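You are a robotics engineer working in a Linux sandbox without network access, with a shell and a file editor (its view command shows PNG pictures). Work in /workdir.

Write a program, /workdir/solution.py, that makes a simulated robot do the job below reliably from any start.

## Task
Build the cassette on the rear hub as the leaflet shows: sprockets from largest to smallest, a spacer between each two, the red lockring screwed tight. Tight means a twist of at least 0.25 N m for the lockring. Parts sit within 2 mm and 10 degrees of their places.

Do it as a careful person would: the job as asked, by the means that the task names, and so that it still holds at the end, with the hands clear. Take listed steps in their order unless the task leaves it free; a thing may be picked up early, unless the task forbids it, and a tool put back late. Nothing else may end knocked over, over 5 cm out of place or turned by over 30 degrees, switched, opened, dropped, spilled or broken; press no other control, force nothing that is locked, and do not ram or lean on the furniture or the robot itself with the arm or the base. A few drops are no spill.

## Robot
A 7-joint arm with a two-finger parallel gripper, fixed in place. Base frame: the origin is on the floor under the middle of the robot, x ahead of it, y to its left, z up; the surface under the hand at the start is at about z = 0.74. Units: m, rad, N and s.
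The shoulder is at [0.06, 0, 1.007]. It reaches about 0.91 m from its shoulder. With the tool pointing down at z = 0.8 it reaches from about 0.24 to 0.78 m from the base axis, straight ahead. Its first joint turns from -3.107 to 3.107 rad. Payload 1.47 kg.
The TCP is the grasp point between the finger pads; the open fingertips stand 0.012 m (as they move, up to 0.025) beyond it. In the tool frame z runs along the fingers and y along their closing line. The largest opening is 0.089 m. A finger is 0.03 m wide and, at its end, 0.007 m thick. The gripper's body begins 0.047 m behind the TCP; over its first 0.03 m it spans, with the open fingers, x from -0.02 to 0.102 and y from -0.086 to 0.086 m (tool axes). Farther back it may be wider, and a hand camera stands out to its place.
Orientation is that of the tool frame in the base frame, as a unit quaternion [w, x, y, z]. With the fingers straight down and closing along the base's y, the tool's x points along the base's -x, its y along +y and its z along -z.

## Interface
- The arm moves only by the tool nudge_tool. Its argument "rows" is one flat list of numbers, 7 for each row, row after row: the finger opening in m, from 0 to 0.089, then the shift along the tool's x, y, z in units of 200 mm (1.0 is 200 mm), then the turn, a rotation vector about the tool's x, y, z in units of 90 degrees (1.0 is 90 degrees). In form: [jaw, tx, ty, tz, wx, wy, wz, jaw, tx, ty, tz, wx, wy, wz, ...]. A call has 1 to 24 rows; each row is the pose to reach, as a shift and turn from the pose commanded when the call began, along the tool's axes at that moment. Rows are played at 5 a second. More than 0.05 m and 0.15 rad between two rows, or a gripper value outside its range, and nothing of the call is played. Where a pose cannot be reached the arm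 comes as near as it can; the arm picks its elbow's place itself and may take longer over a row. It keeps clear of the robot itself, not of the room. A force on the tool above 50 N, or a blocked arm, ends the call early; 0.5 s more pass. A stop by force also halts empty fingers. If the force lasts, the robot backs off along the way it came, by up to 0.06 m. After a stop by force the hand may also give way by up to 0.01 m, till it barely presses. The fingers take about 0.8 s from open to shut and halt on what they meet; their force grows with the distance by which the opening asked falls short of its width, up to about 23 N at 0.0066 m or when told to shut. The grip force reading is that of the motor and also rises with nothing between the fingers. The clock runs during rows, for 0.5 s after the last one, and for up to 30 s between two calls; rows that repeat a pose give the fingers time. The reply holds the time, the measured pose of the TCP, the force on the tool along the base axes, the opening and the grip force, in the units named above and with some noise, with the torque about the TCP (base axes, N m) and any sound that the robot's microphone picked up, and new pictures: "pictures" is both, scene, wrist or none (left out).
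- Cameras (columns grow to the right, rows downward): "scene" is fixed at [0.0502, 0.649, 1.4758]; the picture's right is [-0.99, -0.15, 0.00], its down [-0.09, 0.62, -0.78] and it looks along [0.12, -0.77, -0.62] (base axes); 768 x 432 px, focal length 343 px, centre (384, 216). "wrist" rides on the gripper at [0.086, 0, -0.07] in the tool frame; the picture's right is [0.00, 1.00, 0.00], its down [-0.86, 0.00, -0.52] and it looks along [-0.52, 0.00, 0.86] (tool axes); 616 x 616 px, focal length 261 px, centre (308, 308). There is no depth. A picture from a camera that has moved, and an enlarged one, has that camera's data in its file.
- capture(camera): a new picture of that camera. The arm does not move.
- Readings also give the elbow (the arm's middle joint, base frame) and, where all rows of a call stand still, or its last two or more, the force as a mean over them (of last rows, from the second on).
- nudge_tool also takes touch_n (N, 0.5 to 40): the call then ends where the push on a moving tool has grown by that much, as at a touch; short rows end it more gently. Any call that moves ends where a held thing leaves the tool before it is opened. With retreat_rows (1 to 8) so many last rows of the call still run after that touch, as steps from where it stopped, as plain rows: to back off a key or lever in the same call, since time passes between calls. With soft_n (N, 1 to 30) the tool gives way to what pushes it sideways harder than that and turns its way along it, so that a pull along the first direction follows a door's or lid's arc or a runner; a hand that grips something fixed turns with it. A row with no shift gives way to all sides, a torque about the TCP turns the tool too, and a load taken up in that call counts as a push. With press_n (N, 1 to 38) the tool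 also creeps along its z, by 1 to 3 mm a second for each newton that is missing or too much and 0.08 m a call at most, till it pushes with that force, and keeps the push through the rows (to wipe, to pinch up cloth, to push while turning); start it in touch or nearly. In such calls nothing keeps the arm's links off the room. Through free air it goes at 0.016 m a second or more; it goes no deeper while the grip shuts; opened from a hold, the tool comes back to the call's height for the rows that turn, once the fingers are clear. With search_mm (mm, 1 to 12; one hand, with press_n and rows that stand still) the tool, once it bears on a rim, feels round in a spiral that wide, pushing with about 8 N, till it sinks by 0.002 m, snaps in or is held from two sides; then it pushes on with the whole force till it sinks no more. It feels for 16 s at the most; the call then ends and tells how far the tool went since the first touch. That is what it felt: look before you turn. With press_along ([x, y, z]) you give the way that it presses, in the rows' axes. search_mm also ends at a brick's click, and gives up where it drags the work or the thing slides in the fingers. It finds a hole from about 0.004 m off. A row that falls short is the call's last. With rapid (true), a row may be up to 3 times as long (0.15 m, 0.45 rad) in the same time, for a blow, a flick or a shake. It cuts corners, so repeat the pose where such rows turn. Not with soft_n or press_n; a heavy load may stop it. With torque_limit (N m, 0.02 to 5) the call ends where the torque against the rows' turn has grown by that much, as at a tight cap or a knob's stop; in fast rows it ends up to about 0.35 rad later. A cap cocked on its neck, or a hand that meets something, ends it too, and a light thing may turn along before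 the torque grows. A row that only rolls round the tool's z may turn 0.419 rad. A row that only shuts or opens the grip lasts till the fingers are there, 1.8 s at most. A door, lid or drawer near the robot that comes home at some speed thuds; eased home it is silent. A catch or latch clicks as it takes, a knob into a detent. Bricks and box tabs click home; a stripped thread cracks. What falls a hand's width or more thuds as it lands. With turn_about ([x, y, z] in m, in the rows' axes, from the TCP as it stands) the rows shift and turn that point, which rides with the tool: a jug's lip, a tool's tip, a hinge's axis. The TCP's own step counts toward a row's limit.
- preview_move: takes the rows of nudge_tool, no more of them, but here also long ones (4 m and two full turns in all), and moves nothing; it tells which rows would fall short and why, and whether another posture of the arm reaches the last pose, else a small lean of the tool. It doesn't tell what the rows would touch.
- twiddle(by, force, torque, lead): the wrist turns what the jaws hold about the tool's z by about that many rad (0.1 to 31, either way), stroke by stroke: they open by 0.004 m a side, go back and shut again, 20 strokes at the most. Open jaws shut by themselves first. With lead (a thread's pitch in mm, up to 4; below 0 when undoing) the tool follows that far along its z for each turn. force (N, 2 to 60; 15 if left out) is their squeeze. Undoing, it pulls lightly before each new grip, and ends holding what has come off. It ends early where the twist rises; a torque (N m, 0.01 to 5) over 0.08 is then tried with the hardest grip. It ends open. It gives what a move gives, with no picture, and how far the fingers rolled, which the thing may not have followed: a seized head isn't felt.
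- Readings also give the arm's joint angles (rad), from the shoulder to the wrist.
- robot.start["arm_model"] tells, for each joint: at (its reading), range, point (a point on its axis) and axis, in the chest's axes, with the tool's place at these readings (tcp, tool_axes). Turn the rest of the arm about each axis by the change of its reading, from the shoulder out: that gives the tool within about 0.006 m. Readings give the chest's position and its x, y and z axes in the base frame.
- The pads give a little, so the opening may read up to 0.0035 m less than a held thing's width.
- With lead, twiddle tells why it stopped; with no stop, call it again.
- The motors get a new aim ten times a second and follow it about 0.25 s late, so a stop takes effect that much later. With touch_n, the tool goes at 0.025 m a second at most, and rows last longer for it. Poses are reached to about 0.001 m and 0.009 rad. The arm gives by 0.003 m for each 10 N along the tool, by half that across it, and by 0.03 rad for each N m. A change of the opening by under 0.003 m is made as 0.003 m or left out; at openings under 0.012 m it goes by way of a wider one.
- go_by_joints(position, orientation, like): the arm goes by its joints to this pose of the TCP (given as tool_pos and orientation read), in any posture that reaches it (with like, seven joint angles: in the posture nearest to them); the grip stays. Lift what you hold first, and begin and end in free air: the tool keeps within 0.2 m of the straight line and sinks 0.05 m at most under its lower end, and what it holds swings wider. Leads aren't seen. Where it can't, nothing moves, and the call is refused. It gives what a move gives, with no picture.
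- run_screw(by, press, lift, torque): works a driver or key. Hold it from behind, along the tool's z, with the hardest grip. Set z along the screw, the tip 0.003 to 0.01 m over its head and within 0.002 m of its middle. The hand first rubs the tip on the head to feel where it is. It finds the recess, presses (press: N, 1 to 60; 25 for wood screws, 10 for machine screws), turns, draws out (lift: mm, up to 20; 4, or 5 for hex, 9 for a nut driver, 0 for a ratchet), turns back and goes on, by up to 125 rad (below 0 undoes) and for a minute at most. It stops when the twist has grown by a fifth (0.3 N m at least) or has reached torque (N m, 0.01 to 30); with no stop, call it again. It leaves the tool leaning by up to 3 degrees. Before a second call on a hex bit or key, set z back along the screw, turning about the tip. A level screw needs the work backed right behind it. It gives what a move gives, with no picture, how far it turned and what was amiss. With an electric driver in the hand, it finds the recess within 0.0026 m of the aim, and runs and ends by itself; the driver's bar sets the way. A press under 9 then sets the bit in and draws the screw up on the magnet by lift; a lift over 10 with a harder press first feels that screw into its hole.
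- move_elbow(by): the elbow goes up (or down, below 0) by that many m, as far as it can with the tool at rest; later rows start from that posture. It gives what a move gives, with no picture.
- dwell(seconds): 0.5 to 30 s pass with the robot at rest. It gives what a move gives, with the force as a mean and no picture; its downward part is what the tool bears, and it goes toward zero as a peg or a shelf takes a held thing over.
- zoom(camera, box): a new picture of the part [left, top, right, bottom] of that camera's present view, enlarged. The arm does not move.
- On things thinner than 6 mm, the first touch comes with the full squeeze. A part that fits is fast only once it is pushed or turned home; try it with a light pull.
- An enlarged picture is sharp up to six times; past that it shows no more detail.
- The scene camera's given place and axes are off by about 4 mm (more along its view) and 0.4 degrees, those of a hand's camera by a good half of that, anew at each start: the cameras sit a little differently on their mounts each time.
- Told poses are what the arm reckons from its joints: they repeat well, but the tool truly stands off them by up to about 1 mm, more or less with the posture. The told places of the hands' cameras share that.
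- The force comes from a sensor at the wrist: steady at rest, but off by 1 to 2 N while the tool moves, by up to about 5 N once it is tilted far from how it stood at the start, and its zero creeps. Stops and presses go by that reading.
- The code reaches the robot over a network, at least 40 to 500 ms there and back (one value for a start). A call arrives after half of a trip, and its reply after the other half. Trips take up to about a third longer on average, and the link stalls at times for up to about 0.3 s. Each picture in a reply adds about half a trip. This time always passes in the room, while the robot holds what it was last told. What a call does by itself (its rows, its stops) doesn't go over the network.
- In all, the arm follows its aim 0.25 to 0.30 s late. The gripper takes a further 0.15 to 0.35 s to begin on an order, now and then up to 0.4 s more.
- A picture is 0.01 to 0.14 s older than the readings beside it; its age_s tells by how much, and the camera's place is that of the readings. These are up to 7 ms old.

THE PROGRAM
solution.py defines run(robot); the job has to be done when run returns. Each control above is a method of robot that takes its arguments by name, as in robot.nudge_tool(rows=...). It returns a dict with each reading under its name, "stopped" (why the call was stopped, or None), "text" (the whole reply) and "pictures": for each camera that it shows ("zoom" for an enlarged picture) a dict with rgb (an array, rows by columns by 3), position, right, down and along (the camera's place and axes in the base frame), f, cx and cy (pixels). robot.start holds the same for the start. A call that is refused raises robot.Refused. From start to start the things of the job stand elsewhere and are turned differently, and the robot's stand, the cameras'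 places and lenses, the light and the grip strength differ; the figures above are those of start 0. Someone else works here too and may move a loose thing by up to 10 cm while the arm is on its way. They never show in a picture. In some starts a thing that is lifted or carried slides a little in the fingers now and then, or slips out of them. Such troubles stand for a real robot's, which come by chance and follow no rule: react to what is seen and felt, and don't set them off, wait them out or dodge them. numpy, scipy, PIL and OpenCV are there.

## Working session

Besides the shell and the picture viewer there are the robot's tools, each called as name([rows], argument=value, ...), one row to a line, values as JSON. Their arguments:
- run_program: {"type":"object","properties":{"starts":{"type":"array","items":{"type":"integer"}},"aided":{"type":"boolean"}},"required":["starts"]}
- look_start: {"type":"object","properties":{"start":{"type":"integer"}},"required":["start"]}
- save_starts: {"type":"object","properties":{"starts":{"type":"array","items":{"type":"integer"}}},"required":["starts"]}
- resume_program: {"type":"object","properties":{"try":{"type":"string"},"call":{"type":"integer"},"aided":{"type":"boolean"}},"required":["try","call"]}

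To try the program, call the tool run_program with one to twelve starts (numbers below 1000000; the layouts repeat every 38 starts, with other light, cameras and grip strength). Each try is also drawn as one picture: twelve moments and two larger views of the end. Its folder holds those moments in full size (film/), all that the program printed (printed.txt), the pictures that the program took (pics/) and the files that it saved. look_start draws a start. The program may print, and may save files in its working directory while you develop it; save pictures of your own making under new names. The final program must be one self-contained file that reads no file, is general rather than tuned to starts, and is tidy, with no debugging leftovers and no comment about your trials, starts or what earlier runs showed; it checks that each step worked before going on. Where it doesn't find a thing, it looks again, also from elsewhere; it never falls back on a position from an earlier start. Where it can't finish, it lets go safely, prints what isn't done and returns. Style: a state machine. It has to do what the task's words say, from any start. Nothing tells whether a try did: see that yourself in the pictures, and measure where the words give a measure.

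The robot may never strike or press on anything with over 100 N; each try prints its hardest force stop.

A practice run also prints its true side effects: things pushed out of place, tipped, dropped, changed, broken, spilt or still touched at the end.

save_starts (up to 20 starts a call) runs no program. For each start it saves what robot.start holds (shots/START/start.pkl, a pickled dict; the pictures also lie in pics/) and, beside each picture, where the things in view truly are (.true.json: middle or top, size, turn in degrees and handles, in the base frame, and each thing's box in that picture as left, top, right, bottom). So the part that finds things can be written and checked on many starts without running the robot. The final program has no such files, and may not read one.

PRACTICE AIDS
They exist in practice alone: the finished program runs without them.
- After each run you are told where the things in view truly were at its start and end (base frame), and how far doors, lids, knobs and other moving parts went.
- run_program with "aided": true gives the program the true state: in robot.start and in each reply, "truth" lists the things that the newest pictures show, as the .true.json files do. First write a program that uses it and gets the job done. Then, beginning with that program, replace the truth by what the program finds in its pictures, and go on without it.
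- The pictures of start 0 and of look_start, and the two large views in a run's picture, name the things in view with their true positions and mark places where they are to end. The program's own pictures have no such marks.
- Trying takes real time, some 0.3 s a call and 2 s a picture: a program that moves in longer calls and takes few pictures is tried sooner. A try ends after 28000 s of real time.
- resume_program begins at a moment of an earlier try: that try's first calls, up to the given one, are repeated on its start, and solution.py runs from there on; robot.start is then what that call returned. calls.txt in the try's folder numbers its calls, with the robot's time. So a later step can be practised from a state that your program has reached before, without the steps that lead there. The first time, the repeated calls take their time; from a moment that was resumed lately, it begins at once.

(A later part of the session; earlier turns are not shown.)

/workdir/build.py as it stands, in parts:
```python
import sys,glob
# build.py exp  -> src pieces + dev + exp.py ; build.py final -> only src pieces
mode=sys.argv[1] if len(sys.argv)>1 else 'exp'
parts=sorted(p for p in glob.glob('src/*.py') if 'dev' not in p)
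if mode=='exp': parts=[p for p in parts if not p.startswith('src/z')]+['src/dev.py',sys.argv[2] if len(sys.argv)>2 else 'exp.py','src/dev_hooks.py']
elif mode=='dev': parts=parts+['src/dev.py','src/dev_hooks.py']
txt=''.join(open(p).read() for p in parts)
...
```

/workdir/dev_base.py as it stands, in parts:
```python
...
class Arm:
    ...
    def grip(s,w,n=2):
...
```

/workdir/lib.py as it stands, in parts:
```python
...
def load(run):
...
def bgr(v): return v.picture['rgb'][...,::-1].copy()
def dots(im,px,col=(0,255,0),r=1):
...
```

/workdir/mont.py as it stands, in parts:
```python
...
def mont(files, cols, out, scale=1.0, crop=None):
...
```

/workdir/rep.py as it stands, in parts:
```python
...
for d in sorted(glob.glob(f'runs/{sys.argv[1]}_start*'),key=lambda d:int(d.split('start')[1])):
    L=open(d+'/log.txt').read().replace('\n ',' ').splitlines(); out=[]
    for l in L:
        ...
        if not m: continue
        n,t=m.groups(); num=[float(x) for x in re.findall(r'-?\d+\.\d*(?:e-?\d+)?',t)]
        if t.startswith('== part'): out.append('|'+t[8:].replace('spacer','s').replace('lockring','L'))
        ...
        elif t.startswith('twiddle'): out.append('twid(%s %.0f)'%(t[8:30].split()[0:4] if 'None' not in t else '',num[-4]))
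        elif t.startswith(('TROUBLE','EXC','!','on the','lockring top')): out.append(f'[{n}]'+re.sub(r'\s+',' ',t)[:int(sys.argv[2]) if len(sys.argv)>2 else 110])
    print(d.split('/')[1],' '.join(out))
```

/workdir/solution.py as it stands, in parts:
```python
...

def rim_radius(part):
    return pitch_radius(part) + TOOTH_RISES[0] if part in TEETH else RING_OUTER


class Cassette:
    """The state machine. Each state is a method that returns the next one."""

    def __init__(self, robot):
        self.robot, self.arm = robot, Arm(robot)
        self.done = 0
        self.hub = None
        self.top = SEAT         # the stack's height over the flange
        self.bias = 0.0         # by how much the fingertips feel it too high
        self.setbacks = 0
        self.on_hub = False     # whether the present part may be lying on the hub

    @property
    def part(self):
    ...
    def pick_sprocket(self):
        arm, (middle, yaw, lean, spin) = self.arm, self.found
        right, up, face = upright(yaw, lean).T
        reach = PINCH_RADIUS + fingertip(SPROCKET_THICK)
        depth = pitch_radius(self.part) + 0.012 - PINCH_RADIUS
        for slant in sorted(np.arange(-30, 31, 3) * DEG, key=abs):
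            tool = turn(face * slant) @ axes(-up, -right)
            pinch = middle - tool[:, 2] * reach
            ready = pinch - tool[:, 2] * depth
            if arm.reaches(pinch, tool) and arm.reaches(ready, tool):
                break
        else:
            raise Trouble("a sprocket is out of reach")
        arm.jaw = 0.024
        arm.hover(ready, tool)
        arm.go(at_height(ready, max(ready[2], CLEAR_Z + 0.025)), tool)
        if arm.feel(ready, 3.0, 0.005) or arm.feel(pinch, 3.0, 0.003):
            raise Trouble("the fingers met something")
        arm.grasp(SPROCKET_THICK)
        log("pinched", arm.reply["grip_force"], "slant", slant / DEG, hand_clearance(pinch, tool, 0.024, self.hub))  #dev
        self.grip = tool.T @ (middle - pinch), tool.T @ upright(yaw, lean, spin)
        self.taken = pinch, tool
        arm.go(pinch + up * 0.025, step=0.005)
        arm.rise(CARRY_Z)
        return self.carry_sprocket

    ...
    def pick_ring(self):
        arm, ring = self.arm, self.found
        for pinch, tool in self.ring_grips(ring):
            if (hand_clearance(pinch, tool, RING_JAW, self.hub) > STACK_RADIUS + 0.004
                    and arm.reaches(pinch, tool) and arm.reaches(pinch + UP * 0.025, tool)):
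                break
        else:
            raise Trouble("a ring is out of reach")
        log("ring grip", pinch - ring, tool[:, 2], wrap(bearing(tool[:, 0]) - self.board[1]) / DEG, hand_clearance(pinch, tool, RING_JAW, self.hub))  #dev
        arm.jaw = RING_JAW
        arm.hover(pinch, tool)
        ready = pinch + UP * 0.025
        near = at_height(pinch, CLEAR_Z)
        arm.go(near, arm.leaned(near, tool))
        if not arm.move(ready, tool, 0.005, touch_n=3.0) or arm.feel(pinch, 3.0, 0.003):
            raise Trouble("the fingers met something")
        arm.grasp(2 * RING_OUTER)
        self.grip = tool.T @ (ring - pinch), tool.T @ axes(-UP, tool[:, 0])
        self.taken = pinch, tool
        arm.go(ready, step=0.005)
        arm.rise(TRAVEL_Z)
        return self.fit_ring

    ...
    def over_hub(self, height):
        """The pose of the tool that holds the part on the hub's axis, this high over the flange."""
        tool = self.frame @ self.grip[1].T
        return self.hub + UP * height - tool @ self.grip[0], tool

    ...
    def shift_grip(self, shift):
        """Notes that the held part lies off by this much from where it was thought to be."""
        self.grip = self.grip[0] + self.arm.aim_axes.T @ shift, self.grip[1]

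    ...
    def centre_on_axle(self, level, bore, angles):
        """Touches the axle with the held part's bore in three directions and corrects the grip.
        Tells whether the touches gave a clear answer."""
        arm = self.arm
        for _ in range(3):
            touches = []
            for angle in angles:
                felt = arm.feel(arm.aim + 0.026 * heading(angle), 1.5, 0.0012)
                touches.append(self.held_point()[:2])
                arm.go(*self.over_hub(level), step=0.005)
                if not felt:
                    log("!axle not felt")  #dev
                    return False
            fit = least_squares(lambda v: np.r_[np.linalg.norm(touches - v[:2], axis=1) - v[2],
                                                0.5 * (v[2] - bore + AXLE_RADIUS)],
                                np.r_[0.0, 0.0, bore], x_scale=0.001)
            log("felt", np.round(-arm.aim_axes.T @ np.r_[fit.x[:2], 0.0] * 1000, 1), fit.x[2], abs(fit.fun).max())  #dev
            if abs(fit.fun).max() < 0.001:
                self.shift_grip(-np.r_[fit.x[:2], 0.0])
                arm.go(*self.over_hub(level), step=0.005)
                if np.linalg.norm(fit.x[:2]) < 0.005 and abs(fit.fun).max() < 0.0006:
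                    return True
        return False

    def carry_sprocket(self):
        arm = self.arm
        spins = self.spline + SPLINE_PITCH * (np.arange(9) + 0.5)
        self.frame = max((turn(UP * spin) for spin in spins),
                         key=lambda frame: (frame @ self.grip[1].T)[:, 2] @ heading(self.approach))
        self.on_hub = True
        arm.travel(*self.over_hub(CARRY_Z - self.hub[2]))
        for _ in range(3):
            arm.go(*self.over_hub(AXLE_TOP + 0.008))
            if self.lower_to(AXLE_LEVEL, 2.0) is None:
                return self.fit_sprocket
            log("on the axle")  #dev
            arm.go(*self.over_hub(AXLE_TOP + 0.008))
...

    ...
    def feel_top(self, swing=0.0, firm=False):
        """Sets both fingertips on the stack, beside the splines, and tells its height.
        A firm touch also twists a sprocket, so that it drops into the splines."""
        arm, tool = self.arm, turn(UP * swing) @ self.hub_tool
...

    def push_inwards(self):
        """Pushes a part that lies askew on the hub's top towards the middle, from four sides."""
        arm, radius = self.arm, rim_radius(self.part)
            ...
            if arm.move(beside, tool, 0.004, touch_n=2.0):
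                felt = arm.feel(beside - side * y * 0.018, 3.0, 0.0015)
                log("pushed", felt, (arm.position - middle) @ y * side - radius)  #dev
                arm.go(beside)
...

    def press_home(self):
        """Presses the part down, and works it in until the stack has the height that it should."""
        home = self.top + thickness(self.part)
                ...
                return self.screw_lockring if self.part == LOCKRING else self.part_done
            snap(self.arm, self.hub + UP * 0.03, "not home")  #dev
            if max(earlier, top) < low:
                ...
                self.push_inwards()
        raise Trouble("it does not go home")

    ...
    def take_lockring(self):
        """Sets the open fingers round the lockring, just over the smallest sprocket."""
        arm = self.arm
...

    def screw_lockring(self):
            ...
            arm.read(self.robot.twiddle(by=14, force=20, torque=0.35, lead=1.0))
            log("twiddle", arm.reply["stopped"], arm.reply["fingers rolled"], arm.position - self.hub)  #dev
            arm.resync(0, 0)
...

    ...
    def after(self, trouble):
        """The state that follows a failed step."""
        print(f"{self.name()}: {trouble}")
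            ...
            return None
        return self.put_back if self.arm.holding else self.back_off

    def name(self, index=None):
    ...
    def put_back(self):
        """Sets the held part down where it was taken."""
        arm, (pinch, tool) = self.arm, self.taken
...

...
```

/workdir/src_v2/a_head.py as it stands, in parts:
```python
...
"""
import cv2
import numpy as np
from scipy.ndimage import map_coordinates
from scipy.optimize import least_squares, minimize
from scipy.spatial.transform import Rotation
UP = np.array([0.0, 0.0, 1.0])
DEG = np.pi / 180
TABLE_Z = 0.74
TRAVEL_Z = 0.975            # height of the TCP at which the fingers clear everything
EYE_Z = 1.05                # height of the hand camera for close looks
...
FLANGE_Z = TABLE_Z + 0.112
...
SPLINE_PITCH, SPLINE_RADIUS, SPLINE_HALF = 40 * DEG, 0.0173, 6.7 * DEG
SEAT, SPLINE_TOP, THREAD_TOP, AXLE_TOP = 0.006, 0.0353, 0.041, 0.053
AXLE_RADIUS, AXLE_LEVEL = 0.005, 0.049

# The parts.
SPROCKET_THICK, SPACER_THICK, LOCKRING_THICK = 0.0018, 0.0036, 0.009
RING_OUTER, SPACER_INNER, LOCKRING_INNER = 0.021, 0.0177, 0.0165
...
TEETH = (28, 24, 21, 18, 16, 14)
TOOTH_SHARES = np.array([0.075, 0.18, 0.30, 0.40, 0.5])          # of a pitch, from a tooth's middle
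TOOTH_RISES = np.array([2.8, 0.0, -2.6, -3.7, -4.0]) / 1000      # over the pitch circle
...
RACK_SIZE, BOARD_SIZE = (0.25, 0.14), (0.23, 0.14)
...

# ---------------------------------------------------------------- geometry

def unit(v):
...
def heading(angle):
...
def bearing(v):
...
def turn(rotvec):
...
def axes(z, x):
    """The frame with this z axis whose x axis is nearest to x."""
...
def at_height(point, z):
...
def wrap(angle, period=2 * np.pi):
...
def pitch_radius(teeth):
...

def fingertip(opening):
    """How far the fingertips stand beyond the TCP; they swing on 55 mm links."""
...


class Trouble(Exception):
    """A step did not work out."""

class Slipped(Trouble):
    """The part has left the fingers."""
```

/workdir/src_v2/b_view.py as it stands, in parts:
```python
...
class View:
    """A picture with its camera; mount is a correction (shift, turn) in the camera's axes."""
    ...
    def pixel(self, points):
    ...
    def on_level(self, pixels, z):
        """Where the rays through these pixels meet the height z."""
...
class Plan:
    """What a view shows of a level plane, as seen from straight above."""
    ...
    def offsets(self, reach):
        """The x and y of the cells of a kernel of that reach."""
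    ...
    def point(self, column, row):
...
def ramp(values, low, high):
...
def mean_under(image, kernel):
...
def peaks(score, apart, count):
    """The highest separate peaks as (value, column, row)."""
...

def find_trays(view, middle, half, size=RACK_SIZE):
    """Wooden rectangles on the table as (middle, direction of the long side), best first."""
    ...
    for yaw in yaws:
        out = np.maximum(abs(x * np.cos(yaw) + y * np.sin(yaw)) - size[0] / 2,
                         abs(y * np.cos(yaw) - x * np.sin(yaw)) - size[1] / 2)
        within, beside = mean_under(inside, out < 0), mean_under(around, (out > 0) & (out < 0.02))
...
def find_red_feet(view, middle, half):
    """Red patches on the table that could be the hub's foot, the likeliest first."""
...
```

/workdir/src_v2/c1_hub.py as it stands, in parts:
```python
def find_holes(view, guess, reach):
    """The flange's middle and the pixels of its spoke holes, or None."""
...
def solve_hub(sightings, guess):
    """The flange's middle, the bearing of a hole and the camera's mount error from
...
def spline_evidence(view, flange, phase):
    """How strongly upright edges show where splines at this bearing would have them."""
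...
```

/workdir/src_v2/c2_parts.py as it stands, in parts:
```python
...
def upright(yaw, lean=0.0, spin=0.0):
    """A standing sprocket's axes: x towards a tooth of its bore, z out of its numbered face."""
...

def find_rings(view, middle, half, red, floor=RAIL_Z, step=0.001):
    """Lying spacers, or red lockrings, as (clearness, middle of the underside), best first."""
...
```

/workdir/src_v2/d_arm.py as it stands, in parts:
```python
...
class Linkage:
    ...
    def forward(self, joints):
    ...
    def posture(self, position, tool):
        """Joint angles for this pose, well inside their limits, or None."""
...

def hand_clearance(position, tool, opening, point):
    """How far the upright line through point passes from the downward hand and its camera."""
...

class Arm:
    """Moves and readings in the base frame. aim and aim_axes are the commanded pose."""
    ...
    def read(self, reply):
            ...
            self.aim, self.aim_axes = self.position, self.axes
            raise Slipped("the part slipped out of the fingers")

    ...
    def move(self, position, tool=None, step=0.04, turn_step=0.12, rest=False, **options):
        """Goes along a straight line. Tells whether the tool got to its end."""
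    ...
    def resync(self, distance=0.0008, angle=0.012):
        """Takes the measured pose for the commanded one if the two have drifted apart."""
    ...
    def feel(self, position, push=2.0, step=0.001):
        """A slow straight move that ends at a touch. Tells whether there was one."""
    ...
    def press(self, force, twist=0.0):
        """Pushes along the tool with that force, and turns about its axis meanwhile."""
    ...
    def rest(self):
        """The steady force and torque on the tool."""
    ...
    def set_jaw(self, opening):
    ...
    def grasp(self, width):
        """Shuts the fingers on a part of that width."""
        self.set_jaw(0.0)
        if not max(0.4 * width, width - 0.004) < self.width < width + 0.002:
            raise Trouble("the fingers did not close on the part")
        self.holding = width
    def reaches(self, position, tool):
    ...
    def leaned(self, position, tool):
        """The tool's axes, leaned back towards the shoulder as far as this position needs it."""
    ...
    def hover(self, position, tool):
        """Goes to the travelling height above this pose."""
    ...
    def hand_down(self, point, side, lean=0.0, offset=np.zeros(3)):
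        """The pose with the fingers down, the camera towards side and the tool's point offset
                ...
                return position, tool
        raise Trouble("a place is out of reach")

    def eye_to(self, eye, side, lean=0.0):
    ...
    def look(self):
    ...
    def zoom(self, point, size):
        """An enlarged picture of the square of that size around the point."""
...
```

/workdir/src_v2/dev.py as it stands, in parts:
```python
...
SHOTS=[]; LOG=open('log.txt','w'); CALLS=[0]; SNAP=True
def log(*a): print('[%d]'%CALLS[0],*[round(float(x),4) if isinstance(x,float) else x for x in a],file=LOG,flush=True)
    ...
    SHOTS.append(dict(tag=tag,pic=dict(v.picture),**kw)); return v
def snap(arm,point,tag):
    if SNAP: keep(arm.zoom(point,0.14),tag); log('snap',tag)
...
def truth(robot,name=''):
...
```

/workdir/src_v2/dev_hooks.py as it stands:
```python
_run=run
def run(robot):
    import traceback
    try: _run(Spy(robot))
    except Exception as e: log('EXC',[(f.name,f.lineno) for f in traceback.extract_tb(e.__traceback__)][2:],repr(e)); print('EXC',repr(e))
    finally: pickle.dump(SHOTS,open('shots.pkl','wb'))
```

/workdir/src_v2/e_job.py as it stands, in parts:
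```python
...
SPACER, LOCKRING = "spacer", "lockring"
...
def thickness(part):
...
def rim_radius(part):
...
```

View /workdir/v/m.png

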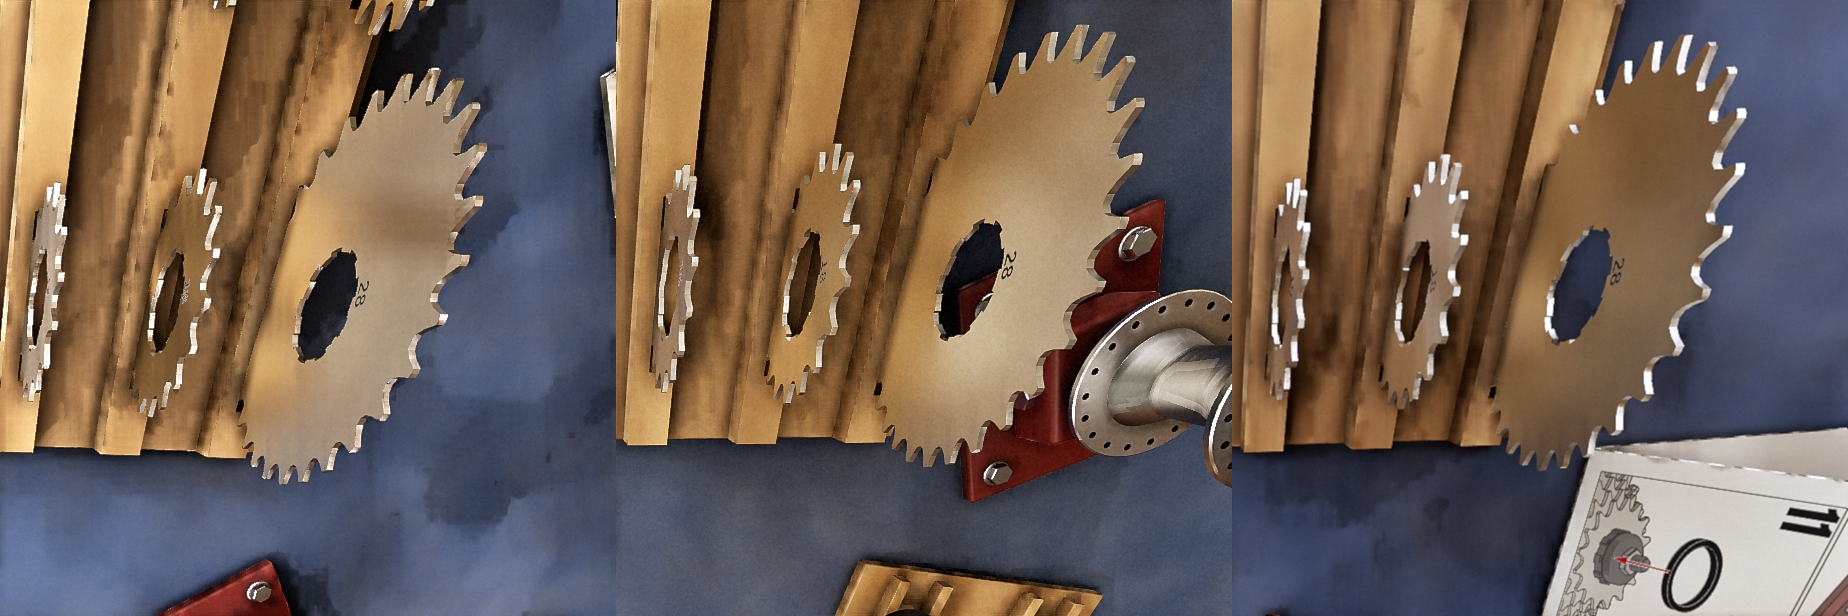

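```bash
cd /workdir && cat t_col.py | head -20; nproc; cat > loose.py <<'E'
def outline(part):
    """The corners of a part's rim and of its bore, each an (n, 3) loop with the metal on its left."""
    if part in TEETH:
        shares = np.r_[-TOOTH_SHARES[::-1], TOOTH_SHARES[:-1]]
        rises = np.r_[TOOTH_RISES[::-1], TOOTH_RISES[:-1]]
        rim = (pitch_radius(part) + rises) * np.exp(2j * np.pi * (np.arange(part)[:, None] + shares) / part)
        bore = (np.repeat([0.0166, 0.0177], 3)
                * np.exp(1j * DEG * (40 * np.arange(9)[:, None] + np.array([-10, 0, 10, 10.3, 20, 29.7]))))
    else:
        circle = np.exp(2j * np.pi * np.arange(48) / 48)
        rim, bore = RING_OUTER * circle, bore_radius(part) * circle
    return [np.c_[z.real, z.imag, 0 * z.real].astype(np.float32) for z in (rim.ravel(), bore.ravel()[::-1])]


def bore_radius(part):
    return {SPACER: SPACER_INNER, LOCKRING: LOCKRING_INNER}.get(part, 0.0169)


class Edges:
    """The edges in a view of one part, whichever of their sides is the brighter.
    Poses are given as many middles and frames; a frame's z is the part's axis."""

    def __init__(self, view, part, place):
        self.view, self.part = view, part
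        self.millimetre = 0.001 * view.focal / ((place - view.eye) @ view.axes[:, 2])
        colours = self.blur(np.log(view.rgb + 15), 0.22)
        slopes = (cv2.Sobel(colours, -1, 1, 0) + 1j * cv2.Sobel(colours, -1, 0, 1)) * self.millimetre / 8
        flow = (slopes ** 2).sum(-1) / ((abs(slopes) ** 2).sum(-1) + E0)
        self.flow = np.dstack([flow.real, flow.imag]).astype(np.float32)
        self.rims = self.blur(abs(flow).astype(np.float32), 2.2)
        if part in TEETH:
            self.rims = self.blur(self.rims - np.linalg.norm(self.blur(self.flow, 2.2), axis=-1), 1.0)
        elif part == LOCKRING:
            self.rims = self.blur(ramp(colours[..., 0] - colours[..., 1], 0.5, 0.75), 2.0)

    def blur(self, image, millimetres):
        return cv2.GaussianBlur(image, (0, 0), max(0.6, millimetres * self.millimetre))

    def pixels(self, middles, frames, points):
        """Where the part's points show, as complex numbers, a row for each pose."""
        view = self.view
        local = (view.axes.T @ frames).astype(np.float32).reshape(-1, 3) @ points.T
        x, y, z = (local.reshape(len(frames), 3, -1)
                   + ((middles - view.eye) @ view.axes).astype(np.float32)[..., None]).transpose(1, 0, 2)
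        return (x + 1j * y) * (np.float32(view.focal) / z) + np.complex64(complex(*view.centre - 0.5))

    @staticmethod
    def at(image, pixels):
        return cv2.remap(image, pixels.real.copy(), pixels.imag.copy(), cv2.INTER_LINEAR)

    def roughly(self, middles, frames):
        """How well there is a rim of the part's size at each pose, and none inside it."""
        rim = rim_radius(self.part) - (0.0035 if self.part in TEETH else 0.0018)
        inside = 0.5 * (rim + 0.016) if self.part in TEETH else 0.011
        circle = np.array([heading(a) for a in np.arange(0, 360, 15) * DEG], np.float32)
        values = self.at(self.rims, self.pixels(middles, frames, np.r_[rim * circle, inside * circle[::2]].astype(np.float32)))
        values = np.sqrt(np.maximum(values, 0))
        return values[:, :24].mean(1) - INSIDE * values[:, 24:].mean(1)

    def exactly(self, middles, frames, flow):
        """How much of the part's outline shows at each pose, and how much could."""
        toward = np.einsum("ni,nij->nj", self.view.eye - middles, frames).astype(np.float32)
        lift = frames[..., 2] * np.sign(toward[:, 2:]) * thickness(self.part) / 2
        wishes, seen = [], []
        for loop in outline(self.part):
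            outward = np.cross(np.roll(loop, -1, 0) - loop, UP).astype(np.float32)
            for face, shows in ((lift, True), (-lift, toward @ outward.T > 0)):
                corners = self.pixels(middles + face, frames, loop)
                sides = np.roll(corners, -1, 1) - corners
                wishes.append(-sides ** 2 / (abs(sides) + 1e-6) * shows)
                seen.append(self.at(flow, corners + sides / 2).view(np.complex64)[..., 0])
        wishes, seen = np.hstack(wishes), np.hstack(seen)
        lengths = abs(wishes)
        plain = wishes - lengths * wishes.sum(1, keepdims=True) / lengths.sum(1, keepdims=True)
        unit_ = self.millimetre
        return (seen * plain.conj()).real.sum(1) / unit_, (wishes / (lengths + 1e-6) * plain.conj()).real.sum(1) / unit_

E0=0.03; INSIDE=0.6
def clearness(edges, width):
    """A score for poses: the share of the outline that the views show within width mm."""
    flows = [view.blur(view.flow, width) for view in edges]
    def score(middles, frames):
        shown, possible = np.sum([view.exactly(middles, frames, flow) for view, flow in zip(edges, flows)], 0)
        return shown / (possible + 2000 * rim_radius(edges[0].part))
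    return score


def climb(score, middles, frames, part, spread, rounds, rng, brood=40):
    """Improves each pose by random steps that start at spread and shrink. The best come first."""
    count, values = len(middles), None
    for size in spread * 0.75 ** np.arange(rounds):
        steps = rng.normal(size=(count, brood, 6)) * size * rng.uniform(0.2, 1, (count, brood, 1))
        steps[:, 0] = 0
        turns = Rotation.from_rotvec(steps[..., 3:].reshape(-1, 3) / rim_radius(part)).as_matrix()
        middles = (middles[:, None] + steps[..., :3]).reshape(-1, 3)
        frames = np.repeat(frames, brood, 0) @ turns
        values = score(middles, frames).reshape(count, brood)
        best = values.argmax(1) + brood * np.arange(count)
        middles, frames, values = middles[best], frames[best], values.max(1)
    order = np.argsort(-values)
    return middles[order], frames[order], values[order]


def distinct(middles, frames, values, count, apart=0.008):
    """The best poses that differ from each other."""
    order, kept = np.argsort(-values)[:3000], []
    while len(order) and len(kept) < count:
        kept.append(order[0])
        alike = ((np.linalg.norm(middles[order] - middles[order[0]], axis=1) < apart)
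                 & (abs(frames[order, :, 2] @ frames[order[0], :, 2]) > 0.97))
        order = order[~alike]
    return middles[kept], frames[kept]


def guesses(edges, floors, rng, count=30000):
    """Random poses of a part that rests between these heights, each with its rim on some edge."""
    radius, weights = rim_radius(edges.part) - 0.003, edges.rims.ravel().astype(float).clip(0) ** 3
    row, column = np.divmod(rng.choice(len(weights), count, p=weights / weights.sum()), edges.rims.shape[1])
    tilts = np.arccos(rng.uniform(0, 1, count) ** (1 if edges.part in TEETH else 0.4))
    frames = Rotation.from_euler("ZXZ", np.c_[rng.uniform(0, 2 * np.pi, count), tilts,
                                              rng.uniform(0, 2 * np.pi, count)]).as_matrix()
    spokes = radius * frames[..., 0]
    heights = rng.uniform(*floors, count) + (radius + 0.003) * np.sin(tilts) + spokes[:, 2]
    return edges.view.on_level(np.c_[column, row] + 0.5, heights[:, None]) - spokes, frames


def best_spin(score, middles, frames, spins):
    """Each pose turned about its axis by the best of these angles."""
    turned = frames[:, None] @ Rotation.from_rotvec(np.outer(spins, UP)).as_matrix()
    values = score(np.repeat(middles, len(spins), 0), turned.reshape(-1, 3, 3)).reshape(len(frames), -1)
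    return turned[np.arange(len(frames)), values.argmax(1)]


def settle(edges, middles, frames, rng):
    part = edges[0].part
    soft, sharp = clearness(edges, 0.9), clearness(edges, 0.3)
    if part in TEETH:
        frames = best_spin(soft, middles, frames, np.arange(6) * np.pi / 3 / part)
    middles, frames, _ = climb(soft, middles, frames, part, 0.0025, 5, rng)
    middles, frames, _ = climb(soft, middles[:8], frames[:8], part, 0.002, 7, rng, 100)
    middles, frames, values = climb(sharp, middles[:3], frames[:3], part, 0.001, 9, rng, 150)
    if part in TEETH:
        frames = best_spin(sharp, middles, frames, np.arange(part) * 2 * np.pi / part)
    return middles[0], frames[0], values[0]


def find_part(views, part, place, floors=(TABLE_Z, TABLE_Z + 0.024)):
    rng = np.random.default_rng(0)
    edges = [Edges(view, part, place) for view in views]
    def rough(middles, frames):
        return sum(view.roughly(middles, frames) for view in edges)
    found = []
    for view in edges * 8:
        middles, frames = guesses(view, floors, rng)
        found.append(distinct(middles, frames, rough(middles, frames), 12))
    middles, frames = map(np.concatenate, zip(*found))
    middles, frames = distinct(*climb(rough, middles, frames, part, 0.006, 7, rng), 40)
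    return settle(edges, middles, frames, rng)
E
cat > t9.py <<'E'
exec(open('lib.py').read()); exec(open('loose.py').read())
from multiprocessing import Pool
cv2.setNumThreads(1)
NAMES={'twenty-e':28,'twenty-f':24,'twenty-o':21,'eighteen':18,'sixteen ':16,'fourteen':14}
jobs=[]
for r in ('033_start0','033_start5','033_start9','033_start21'):
    S=pickle.load(open(f'runs/{r}/shots.pkl','rb')); T=[s for s in S if s['tag']=='truth'][0]['T']
    for t in T:
        C=[s for s in S if s['tag']=='close' and s['name']==t['name']]
        if C: jobs.append((r,t,C))
def go(j):
    r,t,C=j; t0=time.time(); part=NAMES[t['name'][:8]]; views=[View(c['pic'],c['mount']) for c in C]
    m,F,v=find_part(views,part,at_height(t['centre'],.77))
    im=bgr(views[0])
    for l in outline(part): dots(im,views[0].pixel(m+l@F.T))
    return '%s %d err %s tilt %.0f (%d) score %.2f  %.1fs'%(r[4:],part,np.round((m-t['centre'])*1e3,1),np.arccos(abs(F[2,2]))/DEG,min(t['tilt'],180-t['tilt']),v,time.time()-t0),cv2.resize(im,(300,300),interpolation=cv2.INTER_AREA)
with Pool(4) as p: R=p.map(go,jobs)
for r,_ in R: print(r)
mont([i for _,i in R],6,'v/m.png')
E
OMP_NUM_THREADS=1 python3 t9.py
```

```text
from geo import *; from mont import mont
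import json
def truth(i):
    t={}
    for c in ('wrist','scene'):
        for x in json.load(open(f'shots/{i}/pics/000_{c}.true.json'))['things']: t[(x['name'],tuple(x['centre']))]=x
    return list(t.values())
if __name__=='__main__':
  ims=[]
  for i in range(38):
    T=truth(i); d=pickle.load(open(f'shots/{i}/start.pkl','rb'))
    S=[x for x in T if 'tooth' in x['name']]; c=np.mean([x['centre'] for x in S],0); yaw=np.mean([x['yaw'] for x in S])
    loc={x['name'].split()[0]:np.round((Rz(-np.radians(yaw))@(np.array(x['centre'])-c))[:2]*1000).astype(int).tolist()+[x['tilt']] for x in S}
    Rg=[x for x in T if x['name'] in('sprocket spacer','lockring')]; c=np.mean([x['centre'] for x in Rg],0); yaw=np.mean([x['yaw'] for x in Rg])
    if i%6==0: print(i,loc.values(),[np.round((Rz(-np.radians(yaw))@(np.array(x['centre'])-c))[:2]*1000).astype(int).tolist() for x in Rg])
    if i in (7,8,21,22,30,14):
      for cam in ('wrist','scene'):
        P=d['pictures'][cam]; im=rect(P,np.array([0.45,0,0.748]),np.array([0,-1.,0]),np.array([-1.,0,0]),0.85,0.004)[85:340]
        ims.append(bgr(im))
  mont(ims,4,'v/m1.png')
2
start0 28 err [ 0.1 -1.1  0.4] tilt 85 (85) score 0.40  4.8s
start0 24 err [ 0.4 -0.2 -0.4] tilt 19 (20) score 0.60  4.1s
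start0 21 err [ 0.2 -0.2 -0.1] tilt 52 (52) score 0.39  4.5s
start0 18 err [-0.5 -0.4  0.6] tilt 45 (45) score 0.42  4.1s
start0 16 err [-1.  -1.9  3.8] tilt 84 (85) score 0.27  3.6s
start0 14 err [ 0.1 -1.2 -0.6] tilt 85 (85) score 0.27  3.6s
start5 28 err [-0.2 -0.8  0.6] tilt 50 (50) score 0.42  4.7s
start5 24 err [-0.2 -1.1  1.7] tilt 18 (18) score 0.63  3.9s
start5 21 err [-0.2 -0.5  1.6] tilt 0 (0) score 0.69  3.6s
start5 18 err [-15.   78.8  11.4] tilt 71 (85) score 0.14  4.1s
start5 16 err [-36.   67.6 -34.9] tilt 33 (90) score 0.27  3.9s
start5 14 err [-0.2 -0.8  0.6] tilt 22 (23) score 0.65  3.8s
start9 28 err [-0.4 -0.5  0.5] tilt 85 (85) score 0.36  4.5s
start9 24 err [ -9.5  -5.5 -10.1] tilt 84 (71) score 0.14  4.4s
start9 21 err [-0.8 -0.4  0.2] tilt 85 (85) score 0.26  4.3s
start9 18 err [ 0.2 -0.3 -1.2] tilt 76 (76) score 0.22  4.1s
start9 16 err [-0.2  1.2 -1.7] tilt 85 (85) score 0.26  3.7s
start9 14 err [ 0.2  0.1 -0.7] tilt 3 (0) score 0.57  3.6s
start21 28 err [-1.1  0.6  1.9] tilt 85 (85) score 0.37  4.7s
start21 24 err [-0.4  0.2  1.5] tilt 54 (54) score 0.40  3.5s
start21 21 err [0.  0.2 1.7] tilt 85 (85) score 0.31  4.2s
start21 18 err [-2.7 -6.  -2.1] tilt 84 (76) score 0.15  3.1s
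start21 16 err [-0.6  0.   1.3] tilt 85 (85) score 0.26  3.7s
start21 14 err [-5.9 78.   3.7] tilt 69 (68) score 0.10  3.1s
```

```bash
cd /workdir && python3 - <<'E'
s=open('loose.py').read()
s=s.replace('def clearness(edges, width):','def clearness(edges, width, floors):').replace('''        return shown / (possible + 2000 * rim_radius(edges[0].part))
''','''        lowest = middles[:, 2] - rim_radius(part) * np.hypot(*frames[:, :2, 2].T) - abs(frames[:, 2, 2]) * thickness(part) / 2
        return shown / (possible + 2000 * rim_radius(part)) - 0.01 * ((lowest - lowest.clip(*floors)) / 0.001) ** 2
''').replace('    flows = [view.blur','    part = edges[0].part\n    flows = [view.blur')
s=s.replace('def settle(edges, middles, frames, rng):','def settle(edges, middles, frames, floors, rng):').replace('clearness(edges, 0.9), clearness(edges, 0.3)','clearness(edges, 0.9, floors), clearness(edges, 0.3, floors)').replace('return settle(edges, middles, frames, rng)','return settle(edges, middles, frames, floors, rng)').replace('floors=(TABLE_Z, TABLE_Z + 0.024)','floors=(TABLE_Z - 0.001, TABLE_Z + 0.024)')
s+='''

def find_standing(view, part, middle, yaw):
    rng = np.random.default_rng(0)
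    edges, floors = [Edges(view, part, middle)], (TABLE_Z + 0.0064, TABLE_Z + 0.0076)
    line = np.arange(-0.016, 0.017, 0.002)
    grid = middle + np.stack(np.broadcast_arrays(line[:, None], line, 0.0), -1).reshape(-1, 3)
    frames = np.array([upright(yaw + swing, 3 * DEG, spin) for swing in (-0.04, 0.04) for spin in np.arange(5) * 0.4 * np.pi / part])
    middles, frames = np.repeat(grid, len(frames), 0), np.tile(frames, (len(grid), 1, 1))
    values = clearness(edges, 0.9, floors)(middles, frames)
    return settle(edges, *distinct(middles, frames, values, 16, 0.003), floors, rng)
'''
open('loose.py','w').write(s)
E
cat > t10.py <<'E'
exec(open('lib.py').read()); exec(open('loose.py').read())
from multiprocessing import Pool
import re,t_col
cv2.setNumThreads(1)
NAMES={'twenty-e':28,'twenty-f':24,'twenty-o':21,'eighteen':18,'sixteen ':16,'fourteen':14}
jobs=[]
def nums(t): return [float(x) for x in re.findall(r'-?\d+\.\d*(?:e-?\d+)?',t)]
for d in sorted(sum((glob.glob(f'runs/{n}_start*') for n in sys.argv[1:]),[])):
    S=pickle.load(open(d+'/shots.pkl','rb')); st=int(d.split('start')[1]); T={NAMES[t['name'][:8]]:t for t in t_col.truth(st%38) if 'tooth' in t['name']}
    for l in open(d+'/log.txt').read().replace('\n ',' ').splitlines():
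        if '] hub' in l: mount=np.array(nums(l)[4:10])
        if '== part' in l: part=l.split()[-1]
        if '] sprocket' in l and int(part) in T:
            c=int(l[1:l.index(']')]); jobs.append((d[5:],int(part),[s for s in S if s.get('call')==c][0]['pic'],mount,nums(l),T[int(part)]))
def go(j):
    d,part,pic,mount,old,t=j; t0=time.time(); v=View(pic,mount); rng=np.random.default_rng(1)
    guess=at_height(np.array(old[:3])+rng.uniform(-.008,.008,3),.747+rim_radius(part))
    m,F,sc=find_standing(v,part,guess,(old[3]+rng.uniform(-3,3))*DEG)
    yaw=bearing(F[:,2])+np.pi/2; lean=np.arcsin(-F[2,2]); U=upright(yaw,lean); spin=np.arctan2(F[:,0]@U[:,1],F[:,0]@U[:,0])
    return d,part,np.r_[(m-t['centre'])*1e3,(m-old[:3])*1e3,wrap(yaw-t['yaw']*DEG)/DEG,lean/DEG,wrap(spin-10*DEG,40*DEG)/DEG,sc,old[-1],time.time()-t0]
with Pool(2) as p: R=p.map(go,jobs)
A=np.array([r[2] for r in R]); np.set_printoptions(precision=2)
print(len(A),'median',np.median(A,0),'\nstd',A.std(0))
for d,part,a in R:
    if abs(a[3:6]).max()>1.5 or abs(a[8])>2.5 or a[9]<.3 or abs(a[6])>2.5: print(d,part,a)
E
OMP_NUM_THREADS=1 python3 t10.py 030 034 035
```

```text
111 median [-0.1  -0.19  0.06  0.04  0.03 -0.24  0.48  2.56 -0.04  0.41  0.56  0.3 ] 
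std [0.98 0.64 0.72 0.9  0.39 0.65 0.41 1.98 0.15 0.03 0.16 0.04]
030_start10 21 [-0.44  0.3  -0.46  2.06 -0.9  -0.36  1.15 -4.96 -0.13  0.44  0.14  0.32]
030_start10 21 [-0.36 -0.21 -0.84 -4.06  1.49 -0.94  1.17 -4.95 -0.07  0.44  0.17  0.31]
030_start10 21 [ 0.13 -0.19 -1.35  2.33 -0.29 -1.75  1.19 -5.03 -0.07  0.44  0.16  0.3 ]
030_start10 21 [-0.18 -0.01 -0.9  -4.08  1.99 -1.    1.15 -5.01 -0.02  0.44  0.18  0.31]
030_start10 21 [-0.05 -0.24 -1.2  -4.25  1.06 -1.4   1.17 -5.08 -0.15  0.43  0.16  0.3 ]
030_start10 21 [-0.18 -0.2  -0.69 -4.28  1.9  -0.69  1.14 -4.95 -0.06  0.44  0.18  0.3 ]
034_start24 28 [ 0.07 -0.12  0.99 -0.73 -0.22  1.59  0.57  2.58  0.19  0.45  0.23  0.35]
035_start55 28 [ 1.11  1.08  1.18 -0.39 -0.82  1.78  0.7   2.85 -0.19  0.42  0.18  0.36]
```

```bash
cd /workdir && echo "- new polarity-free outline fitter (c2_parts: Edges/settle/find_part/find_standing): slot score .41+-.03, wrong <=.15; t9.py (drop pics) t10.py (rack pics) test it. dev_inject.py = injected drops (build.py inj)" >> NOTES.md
python3 - <<'E'
old=open('src/c2_parts.py').read()
rings=old[old.index('def find_rings('):]
new='''def outline(part):
    """The corners of a part's rim and of its bore, each a loop with the metal on its left."""
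    if part in TEETH:
        shares = np.r_[-TOOTH_SHARES[::-1], TOOTH_SHARES[:-1]]
        rises = np.r_[TOOTH_RISES[::-1], TOOTH_RISES[:-1]]
        rim = (pitch_radius(part) + rises) * np.exp(2j * np.pi * (np.arange(part)[:, None] + shares) / part)
        bore = BORE_RADII * np.exp(1j * (SPLINE_PITCH * np.arange(9)[:, None] + BORE_ANGLES))
    else:
        circle = np.exp(2j * np.pi * np.arange(48) / 48)
        rim, bore = RING_OUTER * circle, bore_radius(part) * circle
    return [np.c_[z.real, z.imag, 0 * z.real] for z in (rim.ravel(), bore.ravel()[::-1])]


class Edges:
    """The edges in a view of a part, whichever of their sides is the brighter. Poses come
    in bulk, as middles and frames. A frame's z is the part's axis, its x points at a tooth."""

    def __init__(self, view, part, place):
        self.view, self.part, self.loops = view, part, outline(part)
        self.per_mm = 0.001 * view.focal / ((place - view.eye) @ view.axes[:, 2])
        colours = self.blur(np.log(view.rgb + 15), 0.22)
        slopes = (cv2.Sobel(colours, -1, 1, 0) + 1j * cv2.Sobel(colours, -1, 0, 1)) * self.per_mm / 8
        # The square of a slope keeps an edge's direction and drops its sign.
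        flow = (slopes ** 2).sum(-1) / ((abs(slopes) ** 2).sum(-1) + 0.03)
        self.flow = np.dstack([flow.real, flow.imag]).astype(np.float32)
        self.rims = self.blur(np.linalg.norm(self.flow, axis=-1), 2.2)
        if part in TEETH:
            self.rims = self.blur(self.rims - np.linalg.norm(self.blur(self.flow, 2.2), axis=-1), 1.0)
        elif part == LOCKRING:
            self.rims = self.blur(ramp(colours[..., 0] - colours[..., 1], 0.5, 0.75), 2.0)

    def blur(self, image, millimetres):
        return cv2.GaussianBlur(image, (0, 0), max(0.6, millimetres * self.per_mm))

    def pixels(self, middles, frames, points):
        """Where the part's points show, as complex numbers, a row for each pose."""
        view = self.view
        local = np.float32(view.axes.T @ frames).reshape(-1, 3) @ np.float32(points.T)
        local = local.reshape(len(frames), 3, -1) + np.float32((middles - view.eye) @ view.axes)[..., None]
        x, y, z = local.transpose(1, 0, 2)
        return (x + 1j * y) * (np.float32(view.focal) / z) + np.complex64(complex(*view.centre - 0.5))

    @staticmethod
    def at(image, pixels):
        return cv2.remap(image, pixels.real.copy(), pixels.imag.copy(), cv2.INTER_LINEAR)

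    def guesses(self, floors, rng, count=30000):
        """Random poses with the lowest point between these heights and the rim on some edge."""
        radius, weights = rim_radius(self.part), self.rims.ravel().astype(float).clip(1e-4) ** 3
        row, column = np.divmod(rng.choice(len(weights), count, p=weights / weights.sum()), self.rims.shape[1])
        angles = rng.uniform(0, 2 * np.pi, (count, 3))
        angles[:, 1] = np.arccos(rng.uniform(0, 1, count) ** (1.0 if self.part in TEETH else 0.4))
        frames = Rotation.from_euler("ZXZ", angles).as_matrix()
        spokes = (radius - 0.003) * frames[..., 0]
        heights = rng.uniform(*floors, count) + radius * np.sin(angles[:, 1]) + spokes[:, 2]
        return self.view.on_level(np.c_[column, row] + 0.5, heights[:, None]) - spokes, frames

    def roughly(self, middles, frames):
        """How well each pose has a rim of the part's size, and none inside it."""
        rim = rim_radius(self.part) - (0.0035 if self.part in TEETH else 0.0018)
        inside = 0.5 * (rim + 0.016) if self.part in TEETH else 0.011
        circle = np.array([heading(angle) for angle in np.arange(0, 360, 15) * DEG])
        pixels = self.pixels(middles, frames, np.r_[rim * circle, inside * circle[::2]])
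        values = np.sqrt(self.at(self.rims, pixels).clip(0))
        return values[:, :24].mean(1) - 0.6 * values[:, 24:].mean(1)

    def exactly(self, middles, frames, flow):
        """How many mm of the outline show at each pose, and how many could.
        What a straight edge would give as well is left out of both."""
        toward = np.einsum("ni,nij->nj", self.view.eye - middles, frames)
        lift = frames[..., 2] * np.sign(toward[:, 2:]) * thickness(self.part) / 2
        wanted, seen = [], []
        for loop in self.loops:
            outward = np.cross(np.roll(loop, -1, 0) - loop, UP)
            for face, shows in ((lift, True), (-lift, toward @ outward.T > 0)):
                corners = self.pixels(middles + face, frames, loop)
                sides = np.roll(corners, -1, 1) - corners
                wanted.append(-sides ** 2 / (abs(sides) + 1e-6) * shows)
                seen.append(self.at(flow, corners + sides / 2).view(np.complex64)[..., 0])
        wanted, seen = np.hstack(wanted), np.hstack(seen)
        lengths = abs(wanted)
        telling = np.conj(wanted - lengths * wanted.sum(1, keepdims=True) / lengths.sum(1, keepdims=True))
        return np.real([seen * telling, wanted / (lengths + 1e-6) * telling]).sum(-1) / self.per_mm


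class Finder:
    """Fits a part's pose to some views. The part's lowest point lies between the floors."""

    def __init__(self, views, part, place, floors):
        self.edges = [Edges(view, part, place) for view in views]
        self.part, self.radius, self.floors = part, rim_radius(part), floors
        self.rng = np.random.default_rng()
        self.soft, self.sharp = self.clearness(0.9), self.clearness(0.3)

    def rough(self, middles, frames):
        return sum(view.roughly(middles, frames) for view in self.edges) - self.misplaced(middles, frames) / 20

    def misplaced(self, middles, frames):
        level = abs(frames[:, 2, 2]).clip(0, 1)
        lowest = middles[:, 2] - self.radius * np.sqrt(1 - level ** 2) - level * thickness(self.part) / 2
        return ((lowest - lowest.clip(*self.floors)) / 0.01) ** 2

    def clearness(self, millimetres):
        """A score for poses: the share of the outline that shows within so many millimetres."""
        flows = [view.blur(view.flow, millimetres) for view in self.edges]

        def score(middles, frames):
            shown, possible = sum(view.exactly(middles, frames, flow) for view, flow in zip(self.edges, flows))
            return shown / (possible + 2000 * self.radius) - self.misplaced(middles, frames)
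        return score

    @staticmethod
    def best(score, middles, frames, count, apart=0.008):
        """The best poses that differ from each other, in their order."""
        order, kept = np.argsort(-score(middles, frames))[:3000], []
        while len(order) and len(kept) < count:
            kept.append(order[0])
            alike = ((np.linalg.norm(middles[order] - middles[order[0]], axis=1) < apart)
                     & (abs(frames[order, :, 2] @ frames[order[0], :, 2]) > 0.97))
            order = order[~alike]
        return middles[kept], frames[kept]

    @staticmethod
    def choose(score, middles, frames, shifts, turns):
        """Each pose changed by the best of its shifts and turns."""
        count, brood = shifts.shape[:2]
        middles = (middles[:, None] + shifts).reshape(-1, 3)
        frames = np.repeat(frames, brood, 0) @ Rotation.from_rotvec(turns.reshape(-1, 3)).as_matrix()
        chosen = score(middles, frames).reshape(count, brood).argmax(1) + brood * np.arange(count)
        return middles[chosen], frames[chosen]

    def climb(self, score, middles, frames, spread, rounds, brood):
        """Improves each pose by random steps that start at spread and shrink."""
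        for size in spread * 0.75 ** np.arange(rounds):
            steps = self.rng.normal(size=(len(middles), brood, 6)) * size
            steps *= self.rng.uniform(0.2, 1, (len(middles), brood, 1))
            steps[:, 0] = 0
            middles, frames = self.choose(score, middles, frames, steps[..., :3], steps[..., 3:] / self.radius)
        return middles, frames

    def spin(self, score, middles, frames, teeth):
        """Each sprocket's pose spun by the best of these numbers of teeth."""
        if self.part not in TEETH:
            return middles, frames
        turns = np.tile(np.outer(teeth * 2 * np.pi / self.part, UP), (len(middles), 1, 1))
        return self.choose(score, middles, frames, 0 * turns, turns)

    def settle(self, *poses):
        """The middle, frame and clearness of the best pose near any of these."""
        poses = self.spin(self.soft, *poses, np.arange(6) / 6)
        poses = self.best(self.soft, *self.climb(self.soft, *poses, 0.0025, 5, 40), 8, 0.001)
        poses = self.best(self.soft, *self.climb(self.soft, *poses, 0.002, 7, 100), 3, 0.001)
        poses = self.best(self.sharp, *self.climb(self.sharp, *poses, 0.001, 9, 150), 1)
        middles, frames = self.spin(self.sharp, *poses, np.arange(9))
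        return middles[0], frames[0], self.sharp(middles, frames)[0]

    def standing(self, middle, yaw):
        """The fit of a sprocket that stands near this place, along this direction."""
        line = np.arange(-0.016, 0.017, 0.002)
        grid = middle + np.stack(np.broadcast_arrays(line[:, None], line, 0.0), -1).reshape(-1, 3)
        frames = Rotation.from_euler("ZXZ", [(yaw + swing, np.pi / 2 + lean, 0.4 * np.pi * step / self.part)
                                             for swing in (-0.04, 0.04) for lean in (-0.06, 0.06)
                                             for step in range(5)]).as_matrix()
        poses = np.repeat(grid, len(frames), 0), np.tile(frames, (len(grid), 1, 1))
        return self.settle(*self.best(self.soft, *poses, 16, 0.003))

    def anywhere(self, allowed):
        """The fit of the part in any pose whose middle is allowed."""
        def score(middles, frames):
            return self.rough(middles, frames) - 10.0 * ~allowed(middles)

        found = [self.best(score, *view.guesses(self.floors, self.rng), 12) for view in self.edges * 8]
        poses = self.climb(score, *map(np.concatenate, zip(*found)), 0.006, 7, 40)
        return self.settle(*self.best(score, *poses, 40))


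'''
open('src/c2_parts.py','w').write(new+rings.rstrip()+'\n\n\n')

s=open('src/a_head.py').read()
a=s.index('# The parts.'); b=s.index('# ---------------------------------------------------------------- geometry')
s=s[:a]+'''# The parts. A sprocket goes by its number of teeth.
TEETH = (28, 24, 21, 18, 16, 14)
SPACER, LOCKRING = "spacer", "lockring"
STACK = (28, SPACER, 24, SPACER, 21, SPACER, 18, SPACER, 16, SPACER, 14, LOCKRING)
SPROCKET_THICK, SPACER_THICK, LOCKRING_THICK = 0.0018, 0.0036, 0.009
RING_OUTER, CHAIN_PITCH = 0.021, 0.0127
TOOTH_SHARES = np.array([0.075, 0.18, 0.30, 0.40, 0.5])          # of a pitch, from a tooth's middle
TOOTH_RISES = np.array([2.8, 0.0, -2.6, -3.7, -4.0]) / 1000      # over the pitch circle
BORE_ANGLES = np.array([-10, 0, 10, 10.3, 20, 29.7]) * DEG       # the bore's corners over one spline
BORE_RADII = np.repeat([0.0166, 0.0177], 3)

# The trays. A sprocket's slot lies so far to the right of and behind the rack's middle.
TRAY_SIZE, TRAY_TOP = (0.25, 0.14), TABLE_Z + 0.024
SLOTS = {28: (0.0625, 0.049), 24: (-0.0625, 0.049), 21: (-0.0625, 0.0),
         18: (0.0625, 0.0), 16: (0.0625, -0.049), 14: (-0.0625, -0.049)}
SLOT_Z, RAIL_Z = TABLE_Z + 0.007, TABLE_Z + 0.017


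'''+s[b:]
s=s.replace('''def fingertip(''','''def rim_radius(part):
    return pitch_radius(part) + TOOTH_RISES[0] if part in TEETH else RING_OUTER
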